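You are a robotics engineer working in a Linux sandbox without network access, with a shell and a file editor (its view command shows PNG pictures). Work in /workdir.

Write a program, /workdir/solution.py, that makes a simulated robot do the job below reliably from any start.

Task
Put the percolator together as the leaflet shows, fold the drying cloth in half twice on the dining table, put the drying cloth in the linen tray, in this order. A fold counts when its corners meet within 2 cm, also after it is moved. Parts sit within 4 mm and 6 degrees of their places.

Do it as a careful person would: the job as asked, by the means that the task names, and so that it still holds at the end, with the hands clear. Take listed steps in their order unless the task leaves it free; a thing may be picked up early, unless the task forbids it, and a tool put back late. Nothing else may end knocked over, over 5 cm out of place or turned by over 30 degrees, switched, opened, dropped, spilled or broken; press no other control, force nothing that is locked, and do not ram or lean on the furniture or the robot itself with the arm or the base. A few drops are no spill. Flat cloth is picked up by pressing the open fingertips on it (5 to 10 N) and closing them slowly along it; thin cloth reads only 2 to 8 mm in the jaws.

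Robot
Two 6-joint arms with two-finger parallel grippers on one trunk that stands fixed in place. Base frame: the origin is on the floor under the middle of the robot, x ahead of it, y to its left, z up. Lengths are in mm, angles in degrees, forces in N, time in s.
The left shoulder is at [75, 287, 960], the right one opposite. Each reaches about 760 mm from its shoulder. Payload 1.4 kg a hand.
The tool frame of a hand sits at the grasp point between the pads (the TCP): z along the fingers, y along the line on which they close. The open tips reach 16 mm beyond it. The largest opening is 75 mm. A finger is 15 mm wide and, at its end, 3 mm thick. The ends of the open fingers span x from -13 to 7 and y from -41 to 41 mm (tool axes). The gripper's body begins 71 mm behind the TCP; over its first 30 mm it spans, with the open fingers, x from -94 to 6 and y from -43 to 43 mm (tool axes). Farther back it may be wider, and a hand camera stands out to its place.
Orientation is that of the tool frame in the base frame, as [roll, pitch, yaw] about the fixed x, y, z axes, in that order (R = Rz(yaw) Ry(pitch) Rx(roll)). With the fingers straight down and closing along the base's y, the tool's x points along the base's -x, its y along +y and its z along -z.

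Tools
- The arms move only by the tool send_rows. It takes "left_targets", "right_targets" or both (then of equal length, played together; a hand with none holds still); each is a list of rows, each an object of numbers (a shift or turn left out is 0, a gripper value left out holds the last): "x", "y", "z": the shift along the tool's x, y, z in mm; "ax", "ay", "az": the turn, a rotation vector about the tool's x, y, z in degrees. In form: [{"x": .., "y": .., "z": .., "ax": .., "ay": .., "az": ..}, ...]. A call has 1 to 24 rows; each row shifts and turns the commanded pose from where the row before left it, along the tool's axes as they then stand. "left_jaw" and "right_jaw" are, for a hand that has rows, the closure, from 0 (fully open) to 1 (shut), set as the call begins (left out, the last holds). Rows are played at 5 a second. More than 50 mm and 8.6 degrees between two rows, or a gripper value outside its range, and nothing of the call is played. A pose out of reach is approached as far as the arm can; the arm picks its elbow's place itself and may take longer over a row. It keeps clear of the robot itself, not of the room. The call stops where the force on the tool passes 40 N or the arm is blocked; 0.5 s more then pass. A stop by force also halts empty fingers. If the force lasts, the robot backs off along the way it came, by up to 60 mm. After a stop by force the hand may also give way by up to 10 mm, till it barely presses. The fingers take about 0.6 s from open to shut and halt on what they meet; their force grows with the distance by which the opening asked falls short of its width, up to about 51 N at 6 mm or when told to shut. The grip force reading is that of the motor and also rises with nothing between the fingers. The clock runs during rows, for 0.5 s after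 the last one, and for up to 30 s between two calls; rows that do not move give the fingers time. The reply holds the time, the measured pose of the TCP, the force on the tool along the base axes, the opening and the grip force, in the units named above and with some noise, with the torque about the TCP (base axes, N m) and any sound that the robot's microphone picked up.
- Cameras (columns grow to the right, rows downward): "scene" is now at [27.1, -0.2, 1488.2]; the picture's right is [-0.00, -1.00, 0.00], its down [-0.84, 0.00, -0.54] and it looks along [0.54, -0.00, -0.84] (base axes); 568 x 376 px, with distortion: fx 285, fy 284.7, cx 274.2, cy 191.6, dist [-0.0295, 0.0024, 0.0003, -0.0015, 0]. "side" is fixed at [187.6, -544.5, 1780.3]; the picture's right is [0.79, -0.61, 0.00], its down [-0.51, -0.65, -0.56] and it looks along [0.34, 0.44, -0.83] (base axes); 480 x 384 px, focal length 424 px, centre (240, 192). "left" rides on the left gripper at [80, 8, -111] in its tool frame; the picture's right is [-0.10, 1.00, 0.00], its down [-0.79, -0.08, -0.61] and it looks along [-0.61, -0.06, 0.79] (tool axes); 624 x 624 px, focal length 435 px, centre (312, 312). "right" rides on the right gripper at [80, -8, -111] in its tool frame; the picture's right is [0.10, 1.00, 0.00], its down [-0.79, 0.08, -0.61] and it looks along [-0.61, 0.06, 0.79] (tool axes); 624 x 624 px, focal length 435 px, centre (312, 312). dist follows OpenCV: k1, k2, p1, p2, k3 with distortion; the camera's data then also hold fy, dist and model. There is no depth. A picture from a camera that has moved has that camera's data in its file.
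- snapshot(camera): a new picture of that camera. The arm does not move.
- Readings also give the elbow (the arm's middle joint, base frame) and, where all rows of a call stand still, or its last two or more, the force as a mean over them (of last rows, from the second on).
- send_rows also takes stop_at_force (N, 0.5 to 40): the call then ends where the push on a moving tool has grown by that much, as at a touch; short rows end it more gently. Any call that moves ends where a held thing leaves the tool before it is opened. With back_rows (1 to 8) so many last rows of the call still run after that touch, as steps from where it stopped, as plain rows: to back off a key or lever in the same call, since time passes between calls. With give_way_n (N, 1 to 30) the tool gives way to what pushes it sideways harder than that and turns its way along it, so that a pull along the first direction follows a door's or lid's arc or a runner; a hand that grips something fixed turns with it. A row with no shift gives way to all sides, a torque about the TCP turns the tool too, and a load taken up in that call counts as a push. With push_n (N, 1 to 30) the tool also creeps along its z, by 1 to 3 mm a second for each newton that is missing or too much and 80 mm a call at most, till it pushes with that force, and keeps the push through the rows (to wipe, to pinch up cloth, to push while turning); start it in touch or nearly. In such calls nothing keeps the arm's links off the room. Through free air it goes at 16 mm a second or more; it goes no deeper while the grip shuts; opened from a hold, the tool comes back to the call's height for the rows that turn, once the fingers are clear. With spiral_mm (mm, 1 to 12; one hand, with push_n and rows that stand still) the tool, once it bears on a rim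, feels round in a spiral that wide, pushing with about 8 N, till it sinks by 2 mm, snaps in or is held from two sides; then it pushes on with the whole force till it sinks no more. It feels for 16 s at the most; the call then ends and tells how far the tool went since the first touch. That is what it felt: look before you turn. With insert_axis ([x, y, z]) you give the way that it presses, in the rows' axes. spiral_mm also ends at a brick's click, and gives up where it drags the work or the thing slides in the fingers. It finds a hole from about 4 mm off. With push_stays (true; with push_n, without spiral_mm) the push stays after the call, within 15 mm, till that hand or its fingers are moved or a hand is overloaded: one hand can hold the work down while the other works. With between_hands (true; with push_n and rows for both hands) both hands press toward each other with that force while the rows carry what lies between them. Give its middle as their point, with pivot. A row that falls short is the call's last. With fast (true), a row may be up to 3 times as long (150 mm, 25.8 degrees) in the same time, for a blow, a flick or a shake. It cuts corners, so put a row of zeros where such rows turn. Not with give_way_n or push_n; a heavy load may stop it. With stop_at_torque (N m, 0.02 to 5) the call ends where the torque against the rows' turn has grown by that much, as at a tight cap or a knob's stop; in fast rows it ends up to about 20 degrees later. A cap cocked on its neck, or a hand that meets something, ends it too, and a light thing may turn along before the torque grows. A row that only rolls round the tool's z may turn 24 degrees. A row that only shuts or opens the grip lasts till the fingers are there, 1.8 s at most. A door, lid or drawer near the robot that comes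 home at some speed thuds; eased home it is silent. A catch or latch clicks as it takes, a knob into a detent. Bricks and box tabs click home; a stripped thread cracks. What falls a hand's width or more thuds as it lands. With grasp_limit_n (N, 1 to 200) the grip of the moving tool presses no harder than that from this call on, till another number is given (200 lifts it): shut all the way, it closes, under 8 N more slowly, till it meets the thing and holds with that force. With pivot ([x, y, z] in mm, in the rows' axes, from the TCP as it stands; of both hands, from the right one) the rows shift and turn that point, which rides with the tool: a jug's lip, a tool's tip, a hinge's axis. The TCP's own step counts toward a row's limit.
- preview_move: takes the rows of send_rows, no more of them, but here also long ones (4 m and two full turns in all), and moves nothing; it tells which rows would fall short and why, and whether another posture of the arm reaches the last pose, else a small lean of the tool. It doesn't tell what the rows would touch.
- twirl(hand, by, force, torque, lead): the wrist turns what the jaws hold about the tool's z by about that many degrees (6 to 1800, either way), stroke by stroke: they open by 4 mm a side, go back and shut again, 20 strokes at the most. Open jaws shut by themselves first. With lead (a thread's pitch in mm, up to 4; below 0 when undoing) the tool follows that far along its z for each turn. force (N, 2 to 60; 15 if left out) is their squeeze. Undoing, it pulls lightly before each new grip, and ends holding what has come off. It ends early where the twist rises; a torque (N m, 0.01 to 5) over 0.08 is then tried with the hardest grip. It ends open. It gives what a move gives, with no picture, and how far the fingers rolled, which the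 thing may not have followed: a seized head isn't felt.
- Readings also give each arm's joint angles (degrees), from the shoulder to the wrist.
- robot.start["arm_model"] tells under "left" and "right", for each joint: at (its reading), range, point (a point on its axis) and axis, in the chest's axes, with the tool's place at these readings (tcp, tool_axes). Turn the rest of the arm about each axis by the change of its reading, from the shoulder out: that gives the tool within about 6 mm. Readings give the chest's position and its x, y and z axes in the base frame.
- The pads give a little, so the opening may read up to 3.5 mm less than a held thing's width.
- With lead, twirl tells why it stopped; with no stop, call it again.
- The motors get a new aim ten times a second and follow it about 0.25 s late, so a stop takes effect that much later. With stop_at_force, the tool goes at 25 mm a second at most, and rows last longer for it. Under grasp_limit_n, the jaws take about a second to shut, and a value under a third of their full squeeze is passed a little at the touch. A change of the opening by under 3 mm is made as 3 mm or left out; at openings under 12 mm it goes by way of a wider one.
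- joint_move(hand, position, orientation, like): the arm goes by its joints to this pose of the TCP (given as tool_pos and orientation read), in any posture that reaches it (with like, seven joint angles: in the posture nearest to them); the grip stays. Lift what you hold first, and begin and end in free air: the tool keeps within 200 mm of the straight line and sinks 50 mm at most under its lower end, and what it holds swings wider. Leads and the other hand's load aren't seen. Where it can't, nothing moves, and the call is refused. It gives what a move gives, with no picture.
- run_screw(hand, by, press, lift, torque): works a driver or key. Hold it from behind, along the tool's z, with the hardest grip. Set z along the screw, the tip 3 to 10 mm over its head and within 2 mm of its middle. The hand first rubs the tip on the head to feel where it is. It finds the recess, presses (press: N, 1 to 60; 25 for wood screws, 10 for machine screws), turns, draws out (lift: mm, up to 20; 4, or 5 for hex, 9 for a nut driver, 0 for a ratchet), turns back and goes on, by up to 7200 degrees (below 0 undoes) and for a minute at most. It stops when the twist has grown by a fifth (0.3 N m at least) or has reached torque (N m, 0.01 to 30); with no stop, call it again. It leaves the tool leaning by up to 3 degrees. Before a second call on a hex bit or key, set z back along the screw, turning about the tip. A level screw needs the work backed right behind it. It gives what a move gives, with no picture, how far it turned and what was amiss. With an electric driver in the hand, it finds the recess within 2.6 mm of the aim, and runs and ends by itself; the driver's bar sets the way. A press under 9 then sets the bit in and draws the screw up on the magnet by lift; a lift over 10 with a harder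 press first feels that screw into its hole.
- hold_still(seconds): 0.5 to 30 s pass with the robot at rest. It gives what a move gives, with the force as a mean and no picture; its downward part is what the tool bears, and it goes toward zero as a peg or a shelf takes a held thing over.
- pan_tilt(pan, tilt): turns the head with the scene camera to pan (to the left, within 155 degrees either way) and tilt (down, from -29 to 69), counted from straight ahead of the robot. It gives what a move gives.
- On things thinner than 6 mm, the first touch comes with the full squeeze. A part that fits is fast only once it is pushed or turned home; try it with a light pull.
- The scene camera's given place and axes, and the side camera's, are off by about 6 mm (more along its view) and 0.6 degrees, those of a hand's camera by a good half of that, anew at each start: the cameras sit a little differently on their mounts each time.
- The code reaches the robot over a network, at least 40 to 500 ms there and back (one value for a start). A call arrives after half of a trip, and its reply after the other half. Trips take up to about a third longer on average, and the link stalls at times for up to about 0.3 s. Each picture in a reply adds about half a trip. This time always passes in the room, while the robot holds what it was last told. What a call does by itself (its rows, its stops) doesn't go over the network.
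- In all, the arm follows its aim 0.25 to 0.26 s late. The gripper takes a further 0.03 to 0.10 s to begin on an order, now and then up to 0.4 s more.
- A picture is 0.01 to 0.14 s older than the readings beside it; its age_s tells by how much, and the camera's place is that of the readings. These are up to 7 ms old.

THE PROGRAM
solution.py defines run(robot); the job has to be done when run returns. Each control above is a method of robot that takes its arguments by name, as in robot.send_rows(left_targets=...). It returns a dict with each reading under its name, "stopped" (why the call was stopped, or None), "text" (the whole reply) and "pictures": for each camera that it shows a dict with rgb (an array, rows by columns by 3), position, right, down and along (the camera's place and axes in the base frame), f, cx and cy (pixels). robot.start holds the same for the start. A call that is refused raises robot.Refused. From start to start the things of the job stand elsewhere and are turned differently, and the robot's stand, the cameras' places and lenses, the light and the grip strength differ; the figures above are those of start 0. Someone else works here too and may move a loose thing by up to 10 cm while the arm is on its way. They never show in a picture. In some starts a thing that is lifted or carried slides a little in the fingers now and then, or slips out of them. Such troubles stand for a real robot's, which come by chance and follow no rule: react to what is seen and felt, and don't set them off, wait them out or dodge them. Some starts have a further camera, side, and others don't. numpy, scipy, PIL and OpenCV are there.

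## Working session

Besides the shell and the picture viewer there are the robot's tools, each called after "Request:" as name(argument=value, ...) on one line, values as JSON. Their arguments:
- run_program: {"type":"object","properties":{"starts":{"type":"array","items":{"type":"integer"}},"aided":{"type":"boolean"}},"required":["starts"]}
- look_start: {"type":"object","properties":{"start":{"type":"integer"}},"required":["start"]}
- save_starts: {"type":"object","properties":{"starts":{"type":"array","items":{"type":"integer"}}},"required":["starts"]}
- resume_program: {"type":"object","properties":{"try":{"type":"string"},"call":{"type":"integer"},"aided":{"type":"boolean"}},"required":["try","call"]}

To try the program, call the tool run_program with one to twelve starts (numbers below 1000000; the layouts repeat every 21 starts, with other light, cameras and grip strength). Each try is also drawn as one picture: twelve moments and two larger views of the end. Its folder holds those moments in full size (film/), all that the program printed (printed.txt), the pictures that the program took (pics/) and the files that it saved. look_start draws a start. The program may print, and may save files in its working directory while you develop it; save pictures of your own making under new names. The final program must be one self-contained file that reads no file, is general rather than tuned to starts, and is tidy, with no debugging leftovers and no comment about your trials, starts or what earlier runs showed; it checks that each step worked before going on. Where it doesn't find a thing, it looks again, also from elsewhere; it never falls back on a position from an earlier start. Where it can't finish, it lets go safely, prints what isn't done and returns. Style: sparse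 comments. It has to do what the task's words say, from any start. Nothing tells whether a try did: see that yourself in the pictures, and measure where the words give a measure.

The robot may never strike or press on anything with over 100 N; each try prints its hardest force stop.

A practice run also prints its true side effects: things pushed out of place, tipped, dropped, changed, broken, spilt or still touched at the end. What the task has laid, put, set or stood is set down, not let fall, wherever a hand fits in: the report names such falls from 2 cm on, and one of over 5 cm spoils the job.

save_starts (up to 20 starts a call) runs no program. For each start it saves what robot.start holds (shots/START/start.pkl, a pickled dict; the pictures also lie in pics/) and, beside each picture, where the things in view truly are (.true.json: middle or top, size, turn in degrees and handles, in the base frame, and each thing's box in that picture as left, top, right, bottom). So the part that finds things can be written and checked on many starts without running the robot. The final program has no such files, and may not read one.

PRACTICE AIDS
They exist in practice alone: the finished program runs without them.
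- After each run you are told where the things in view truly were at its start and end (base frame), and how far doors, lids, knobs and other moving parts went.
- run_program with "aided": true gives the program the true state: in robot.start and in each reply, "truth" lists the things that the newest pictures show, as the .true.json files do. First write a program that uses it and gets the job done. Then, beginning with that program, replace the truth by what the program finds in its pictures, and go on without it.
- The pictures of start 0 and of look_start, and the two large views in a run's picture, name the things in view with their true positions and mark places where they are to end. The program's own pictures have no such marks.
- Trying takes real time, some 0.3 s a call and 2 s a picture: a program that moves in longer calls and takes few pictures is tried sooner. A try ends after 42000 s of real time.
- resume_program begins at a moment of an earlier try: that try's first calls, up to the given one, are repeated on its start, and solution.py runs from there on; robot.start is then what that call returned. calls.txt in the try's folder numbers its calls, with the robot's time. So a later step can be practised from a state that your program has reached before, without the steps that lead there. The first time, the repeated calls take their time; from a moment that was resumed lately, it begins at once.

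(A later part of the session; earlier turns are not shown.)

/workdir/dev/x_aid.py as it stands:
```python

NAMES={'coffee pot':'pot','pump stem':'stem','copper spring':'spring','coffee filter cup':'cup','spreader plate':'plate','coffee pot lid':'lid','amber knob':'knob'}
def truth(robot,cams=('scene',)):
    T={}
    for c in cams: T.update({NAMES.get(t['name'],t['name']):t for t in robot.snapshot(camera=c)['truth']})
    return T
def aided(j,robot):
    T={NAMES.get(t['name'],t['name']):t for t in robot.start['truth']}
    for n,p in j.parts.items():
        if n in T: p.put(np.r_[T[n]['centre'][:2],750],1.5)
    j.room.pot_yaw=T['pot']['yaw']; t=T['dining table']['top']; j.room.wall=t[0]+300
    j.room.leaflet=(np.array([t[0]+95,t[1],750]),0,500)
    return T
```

```bash
cd /workdir && ls && wc -l dev/src/*.py dev/x_cl.py dev/x_aid.py
```

```text
dev
lg.sh
pics
runs
shots
solution.py
start0
tt.py
  207 dev/src/a_core.py
   13 dev/src/a_debug.py
  317 dev/src/b_vision.py
  123 dev/src/c_room.py
  103 dev/src/d_drive.py
  120 dev/src/f_assemble.py
  260 dev/x_cl.py
   13 dev/x_aid.py
 1156 total
```

```bash
cd /workdir && cat dev/src/a_core.py dev/src/a_debug.py dev/src/d_drive.py
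```

```text
"""Put the percolator together, fold the drying cloth twice and lay it in the linen tray."""
import itertools

import cv2
import numpy as np
from scipy.ndimage import distance_transform_edt
from scipy.spatial.transform import Rotation

TABLE = 750.0
EYE = np.eye(3)
UP = EYE[2]
DEG = np.pi / 180


class Trouble(Exception):
    """A step has failed."""


def rot(vector):
    return Rotation.from_rotvec(np.reshape(vector, (-1, 3))).as_matrix().reshape(np.shape(vector) + (3,))


def rotvec(matrix):
    return Rotation.from_matrix(np.reshape(matrix, (-1, 3, 3))).as_rotvec().reshape(np.shape(matrix)[:-1])


def norm(v):
    return np.linalg.norm(v, axis=-1)


def unit(v):
    return v / (norm(v)[..., None] + 1e-12)


def skew(v):
    return np.cross(EYE, v)


def heading(v):
    return np.arctan2(v[..., 1], v[..., 0]) / DEG


def level(yaw):
    return np.array([np.cos(yaw * DEG), np.sin(yaw * DEG), 0.0])


def facing(yaw, pitch, spin=0.0):
    """Tool axes with the fingers leaning out from straight down by pitch, toward yaw."""
    turns = [rot(np.multiply.outer(angle, axis) * DEG) for angle, axis in ((yaw, UP), (180.0 - pitch, EYE[1]), (spin, UP))]
    return turns[0] @ turns[1] @ turns[2]


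def twists(point, axes):
    """Twists (v, w) of shifts along, and of turns about, three axes through a point."""
    return np.block([[axes, skew(point) @ axes], [np.zeros((3, 3)), axes]])


class Belief:
    """One Gaussian over all that is uncertain: arm errors, camera errors and the places of things."""

    def __init__(self):
        self.mean, self.cov, self.index = np.zeros(0), np.zeros((0, 0)), {}

    def __getitem__(self, name):
        return self.mean[self.index[name]]

    def reset(self, name, mean, spread):
        if name not in self.index:
            self.index[name] = slice(len(self.mean), len(self.mean) + len(spread))
            self.mean, self.cov = np.pad(self.mean, (0, len(spread))), np.pad(self.cov, (0, len(spread)))
        i = self.index[name]
        self.mean[i] = mean
        self.cov[i, :] = self.cov[:, i] = 0
        self.loosen(name, spread)

    def loosen(self, name, spread):
        i = self.index[name]
        self.cov[i, i] += np.diag(np.square(spread))

    def place(self, name, block):
        """Widen the derivatives by one block to derivatives by the whole state."""
        whole = np.zeros((len(block), len(self.mean)))
        whole[:, self.index[name]] = block
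        return whole

    def save(self):
        return self.mean.copy(), self.cov.copy()

    def restore(self, saved):
        self.mean, self.cov = saved[0].copy(), saved[1].copy()

    def update(self, prior, rows, misses):
        """One Gauss-Newton step from the prior; rows and misses are in standard deviations."""
        mean, cov = prior
        basis, rows = np.linalg.qr(rows)
        misses = basis.T @ misses + rows @ (self.mean - mean)
        gain = np.linalg.solve(rows @ cov @ rows.T + np.eye(len(rows)), rows @ cov).T
        keep = np.eye(len(mean)) - gain @ rows
        self.mean, self.cov = mean + gain @ misses, keep @ cov @ keep.T + gain @ gain.T


class Arm:
    """Kinematics of one arm, and where its tool truly is."""

    JOINTS = [0, 1, 3, 4, 5, 6]
    MASSES = np.triu(np.tile([1.2, 1.0, 0.4, 0.4, 0.7], (5, 1)))
    ERRORS = np.r_[np.array([0.4, 0.15, 0.5, 1.4, 1.2, 1.7]) * DEG,      # zero points
                   np.array([0.06, 0.05, 0.3, 0.5, 0.3]) * DEG,          # sag per N m
                   np.full(5, 0.2 * DEG),                                # backlash
                   4.5, 4.5, 4.0, 0.6 * DEG, 0.7 * DEG,                  # place of the base
                   0.6, 0.6, 0.6]                                        # link lengths
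    PLAY = np.r_[np.array([0.09, 0.015, 0.025, 0.04, 0.07, 0.04]) * DEG, 0.2, 0.2, 0.2]

    def __init__(self, side, start, belief):
        self.side, self.belief = side, belief
        self.mirror = 1 if side == "right" else -1
        model, chest = start["arm_model"][side], np.array(start["chest position"])
        self.zero = np.array(model["at"])[self.JOINTS] * DEG
        self.limits = (np.array(model["range"])[self.JOINTS] + [[3, -3], [3, -3], [12, -3], [3, -3], [4, -4], [4, -4]]).T * DEG
        self.points = np.array(model["point"])[self.JOINTS] + chest
        self.axes = unit(np.array(model["axis"])[self.JOINTS])
        self.skews = [skew(axis) for axis in self.axes]
        self.tcp = np.array(model["tcp"]) + chest
        self.tcp_axes = rot(rotvec(np.array(model["tool_axes"]).T))
        self.base = self.points[0]
        self.read(start)
        p, R = picture_pose(start["pictures"][side])
        self.mount = (p - self.p) @ self.R, self.R.T @ R
        self.aim, self.load = (self.p, self.R), None
        belief.reset(side, 0, self.ERRORS)
        belief.reset(side + " play", 0, self.PLAY)
        belief.reset(side + " mount", 0, [4, 3.5, 4.5] + [0.35 * DEG] * 3)

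    def read(self, reply):
        self.p = np.array(reply[self.side + "_tool_pos"])
        self.R = Rotation.from_euler("xyz", reply[self.side + "_orientation"], degrees=True).as_matrix()
        self.q = np.array(reply[self.side + "_joint angles"])[self.JOINTS] * DEG
        self.width = reply[self.side + "_gripper_width"]
        self.force = np.array(reply[self.side + "_ft_force"])
        self.basis = self.error_basis(*self.chain(self.q))

    def chain(self, q):
        """Tool place, tool axes, joint axes and joint points for a batch of joint angles."""
        R, shift, axes, points = np.broadcast_to(EYE, q.shape[:-1] + (3, 3)), 0, [], []
        for i, K in enumerate(self.skews):
            axes.append(R @ self.axes[i])
            points.append(R @ self.points[i] + shift)
            angle = (q[..., i] - self.zero[i])[..., None, None]
            R = R @ (EYE + np.sin(angle) * K + (1 - np.cos(angle)) * (K @ K))
            shift = points[-1] - R @ self.points[i]
        return R @ self.tcp + shift, R @ self.tcp_axes, np.stack(axes, -2), np.stack(points, -2)

    def error_basis(self, p, R, axes, points):
        """Twists of the tool per unit of each arm error, and per unit of play."""
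        joints = np.concatenate([np.cross(points, axes), axes], -1)
        centres = np.concatenate([(points[..., 1:3, :] + points[..., 2:4, :]) / 2, points[..., 4:, :],
                                  (p + R @ [-40, 0, -90])[..., None, :]], -2)
        levers = self.MASSES @ centres - self.MASSES.sum(1)[:, None] * points[..., 1:, :]
        torque = -0.00981 * np.cross(axes[..., 1:, :], levers)[..., 2:]
        links = unit(np.diff(points[..., 1:5, :], axis=-2)) @ np.eye(3, 6)
        base = np.broadcast_to(twists(self.base, EYE).T, joints.shape)
        loaded = joints[..., 1:, :]
        return (np.concatenate([joints, loaded * torque, loaded * np.tanh(torque / 0.05), base[..., :5, :], links], -2),
                np.concatenate([joints, base[..., :3, :]], -2))

    def corrected(self, p, R, basis):
        twist = self.belief[self.side] @ basis[0] + self.belief[self.side + " play"] @ basis[1]
        return p + twist[..., :3] + np.cross(twist[..., 3:], p), rot(twist[..., 3:]) @ R

    def pose(self):
        return self.corrected(self.p, self.R, self.basis)

    def twist(self):
        return self.belief.place(self.side, self.basis[0].T) + self.belief.place(self.side + " play", self.basis[1].T)

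    def true_chain(self, q):
        chain = self.chain(q)
        return self.corrected(*chain[:2], self.error_basis(*chain)) + chain[2:]

    def solve(self, p, R, lever=200.0):
        """Joint angles for a batch of true poses, and by how much they miss; a short lever lets the tool lean."""
        p, R = np.broadcast_arrays(np.asarray(p, float)[..., None], R)
        p = p[..., 0]
        q = np.zeros(p.shape[:-1] + (6,)) + np.array([0, 30, 90, 45, 90, 0]) * DEG
        q[..., 0] = heading(p - 150 * R[..., 2] - self.base) * DEG * self.axes[0, 2]
        for k in range(24):
            p0, R0, axes, points = self.true_chain(q) if k > 5 else self.chain(q)
            miss = np.concatenate([p - p0, lever * rotvec(R @ R0.swapaxes(-1, -2))], -1)[..., None]
            if k > 5 and np.abs(miss).max() < 0.03:
                break
            J = np.concatenate([np.cross(axes, p0[..., None, :] - points), lever * axes], -1)
            pull = (J @ miss)[..., 0]
            J = J * ~((q <= self.limits[0]) & (pull < 0) | (q >= self.limits[1]) & (pull > 0))[..., None]
            step = np.linalg.solve(J @ J.swapaxes(-1, -2) + 100 * np.eye(6), J @ miss)[..., 0]
            q = np.clip(q + step / np.maximum(1, np.abs(step).max(-1, keepdims=True) / 0.35), *self.limits)
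        return q, norm(miss[..., 0])

    def reading_for(self, p, R):
        """What the readings say when the tool is truly at these poses."""
        chain = self.chain(self.solve(p, R)[0])
        true_p, true_R = self.corrected(*chain[:2], self.error_basis(*chain))
        return p + chain[0] - true_p, chain[1] @ true_R.swapaxes(-1, -2) @ R


def picture_pose(picture):
    axes = np.array([picture["right"], picture["down"], picture["along"]], float).T
    return np.array(picture["position"], float), rot(rotvec(axes))
np.set_printoptions(suppress=True,precision=2,linewidth=200,legacy='1.25')  #D
_LOG=[None,0]  #D
def LOG(*a,level=1):  #D
    if _LOG[0] is None: _LOG[0]=open('log.txt','a')  #D
    print(*[round(float(x),2) if isinstance(x,(float,np.floating)) else (' '.join(str(y) for y in x) if isinstance(x,tuple) else x) for x in a],file=_LOG[0],flush=True)  #D
def SHOW(job,view,parts,matches):  #D
    im=view.rgb[...,::-1].copy()  #D
    for b in parts:  #D
        if b.known:  #D
            o=Outline(view,b,job.covers(view))  #D
            for x in (o.projected()[0] if len(o.points) else []): cv2.circle(im,tuple(np.int32(x*16)),6,(0,0,255) if (matches.get(b.name) or 0)>MATCH else (255,0,255),-1,shift=4)  #D
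    _LOG[1]+=1; cv2.imwrite(f'v{_LOG[1]:03d}.jpg',im,[1,92])  #D
    LOG(f'  v{_LOG[1]}',view.name,' '.join(f'{k}:{v:.2f}' for k,v in matches.items() if v is not None))  #D


def between(start, goal, step, turn=7.5):
    """Poses along the straight way to the goal, at most a step and a turn apart."""
    swing = rotvec(goal[1] @ start[1].T)
    count = int(max(norm(goal[0] - start[0]) / step, norm(swing) / DEG / turn)) + 1
    return [(start[0] + (goal[0] - start[0]) * k / count, rot(swing * k / count) @ start[1]) for k in range(1, count + 1)]


class Driver:
    """Moves the arms in true coordinates and takes the pictures."""

    def __init__(self, robot):
        self.robot, self.belief = robot, Belief()
        self.room = Room(self.belief)
        self.room.arms = self.arms = {side: Arm(side, robot.start, self.belief) for side in ("left", "right")}
        self.left, self.right, self.parts = self.arms["left"], self.arms["right"], self.room.parts
        self.fingers = {side: Fingers(arm) for side, arm in self.arms.items()}

    def take(self, reply):
        for arm in self.arms.values():
            arm.read(reply)
            if reply["stopped"] or norm(arm.aim[0] - arm.p) > 10 or norm(rotvec(arm.aim[1] @ arm.R.T)) > 3 * DEG:
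                arm.aim = arm.p, arm.R
        self.reply = reply  #D
        if "short" in reply["text"]: LOG("SHORT", " | ".join(l for l in reply["text"].splitlines() if "short" in l)[:600])  #D
        LOG("   t", reply["time"], reply["stopped"] or "", *[(a.side[0], a.pose()[0].round(1), a.force, a.width) for a in self.busy], level=2)  #D
        return reply["stopped"]

    def play(self, paths, rest=1, **options):
        """Send the arms through these poses, given as the readings count; says why they stopped, if they did."""
        count, rows = max(map(len, paths.values())) + rest, {}
        self.busy = list(paths)  #D
        for arm, path in paths.items():
            path = [arm.aim] + list(path)
            path += path[-1:] * (count + 1 - len(path))
            rows[arm] = [(dict(zip(("x", "y", "z", "ax", "ay", "az"),
                                   map(float, np.r_[(b[0] - a[0]) @ a[1], rotvec(a[1].T @ b[1]) / DEG]))), b)
                         for a, b in zip(path, path[1:])]
        for k in range(0, count, 24):
            for arm in rows:
                arm.aim = rows[arm][k:k + 24][-1][1]
            targets = {arm.side + "_targets": [row for row, _ in rows[arm][k:k + 24]] for arm in rows}
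            stopped = self.take(self.robot.send_rows(**targets, **options))
            if stopped:
                return stopped
        return None

    def glide(self, arm, p, R, step=30.0, **options):
        """Straight to a true pose."""
        return self.play({arm: between(arm.aim, arm.reading_for(p, R), step)}, **options)

    def nudge(self, arm, shift, turn=np.zeros(3), step=20.0, **options):
        """Move by this much from where the tool has got to."""
        arm.aim = arm.p, arm.R
        return self.play({arm: between(arm.aim, (arm.p + shift, rot(turn) @ arm.R), step)}, **options)

    def settle(self, arm, p, R, within=1.0, tries=4):
        for _ in range(tries):
            now_p, now_R = arm.pose()
            turn = rotvec(R @ now_R.T)
            if norm(p - now_p) < within and norm(turn) < within * DEG or self.nudge(arm, p - now_p, turn):
                return

    def travel(self, arm, p, R, lever=200.0):
        """To a true pose by a clear way."""
        self.follow(arm, self.room.route(arm, arm.solve(p, R, lever)[0]))

    def follow(self, arm, qs):
        poses, path, step = list(zip(*arm.chain(qs)[:2])), [arm.aim], 32 if arm.load else 45
        for pose, after in zip(poses, poses[1:] + [None]):
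            if after is None or len(between(path[-1], after, step)) > 1:
                path += between(path[-1], pose, step + 3, 8.3)
        stopped = self.play({arm: path[1:]})
        if stopped:
            raise Trouble(f"the {arm.side} arm was stopped on its way: {stopped}")

    def jaws(self, arm, width, rest=3, **options):
        return self.play({arm: []}, rest, **{arm.side + "_jaw": float(np.clip(1 - width / 75, 0, 1))}, **options)

    def view(self, camera):
        picture = self.robot.snapshot(camera=camera)["pictures"][camera]
        return View(picture, camera, self.belief, self.arms.get(camera))

    def covers(self, view):
        return [part for part in self.parts.values() if part.known] + ([self.fingers[view.name]] if view.arm else [])

    def look(self, arm, *names):
        """Fit the named parts, or all, to a new picture of this hand."""
        view = self.view(arm.side)
        parts = [self.parts[name] for name in names or ("pot", "lid", "cup", "plate", "stem", "knob", "spring")]
        matches = track(view, [part for part in parts if part.known], self.covers(view))
        SHOW(self, view, parts, matches)  #D
        return matches

    def calibrate(self, arm, widths=(75, 48, 24)):
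        """Find how the hand's camera sits, from its own fingers."""
        for width in widths:
            if abs(arm.width - width) > 3:
                self.jaws(arm, width, rest=5)
            view = self.view(arm.side)
            match = track(view, [self.fingers[arm.side]], [])
            LOG("calibrate", arm.side, match, self.belief[arm.side + " mount"])  #D
```

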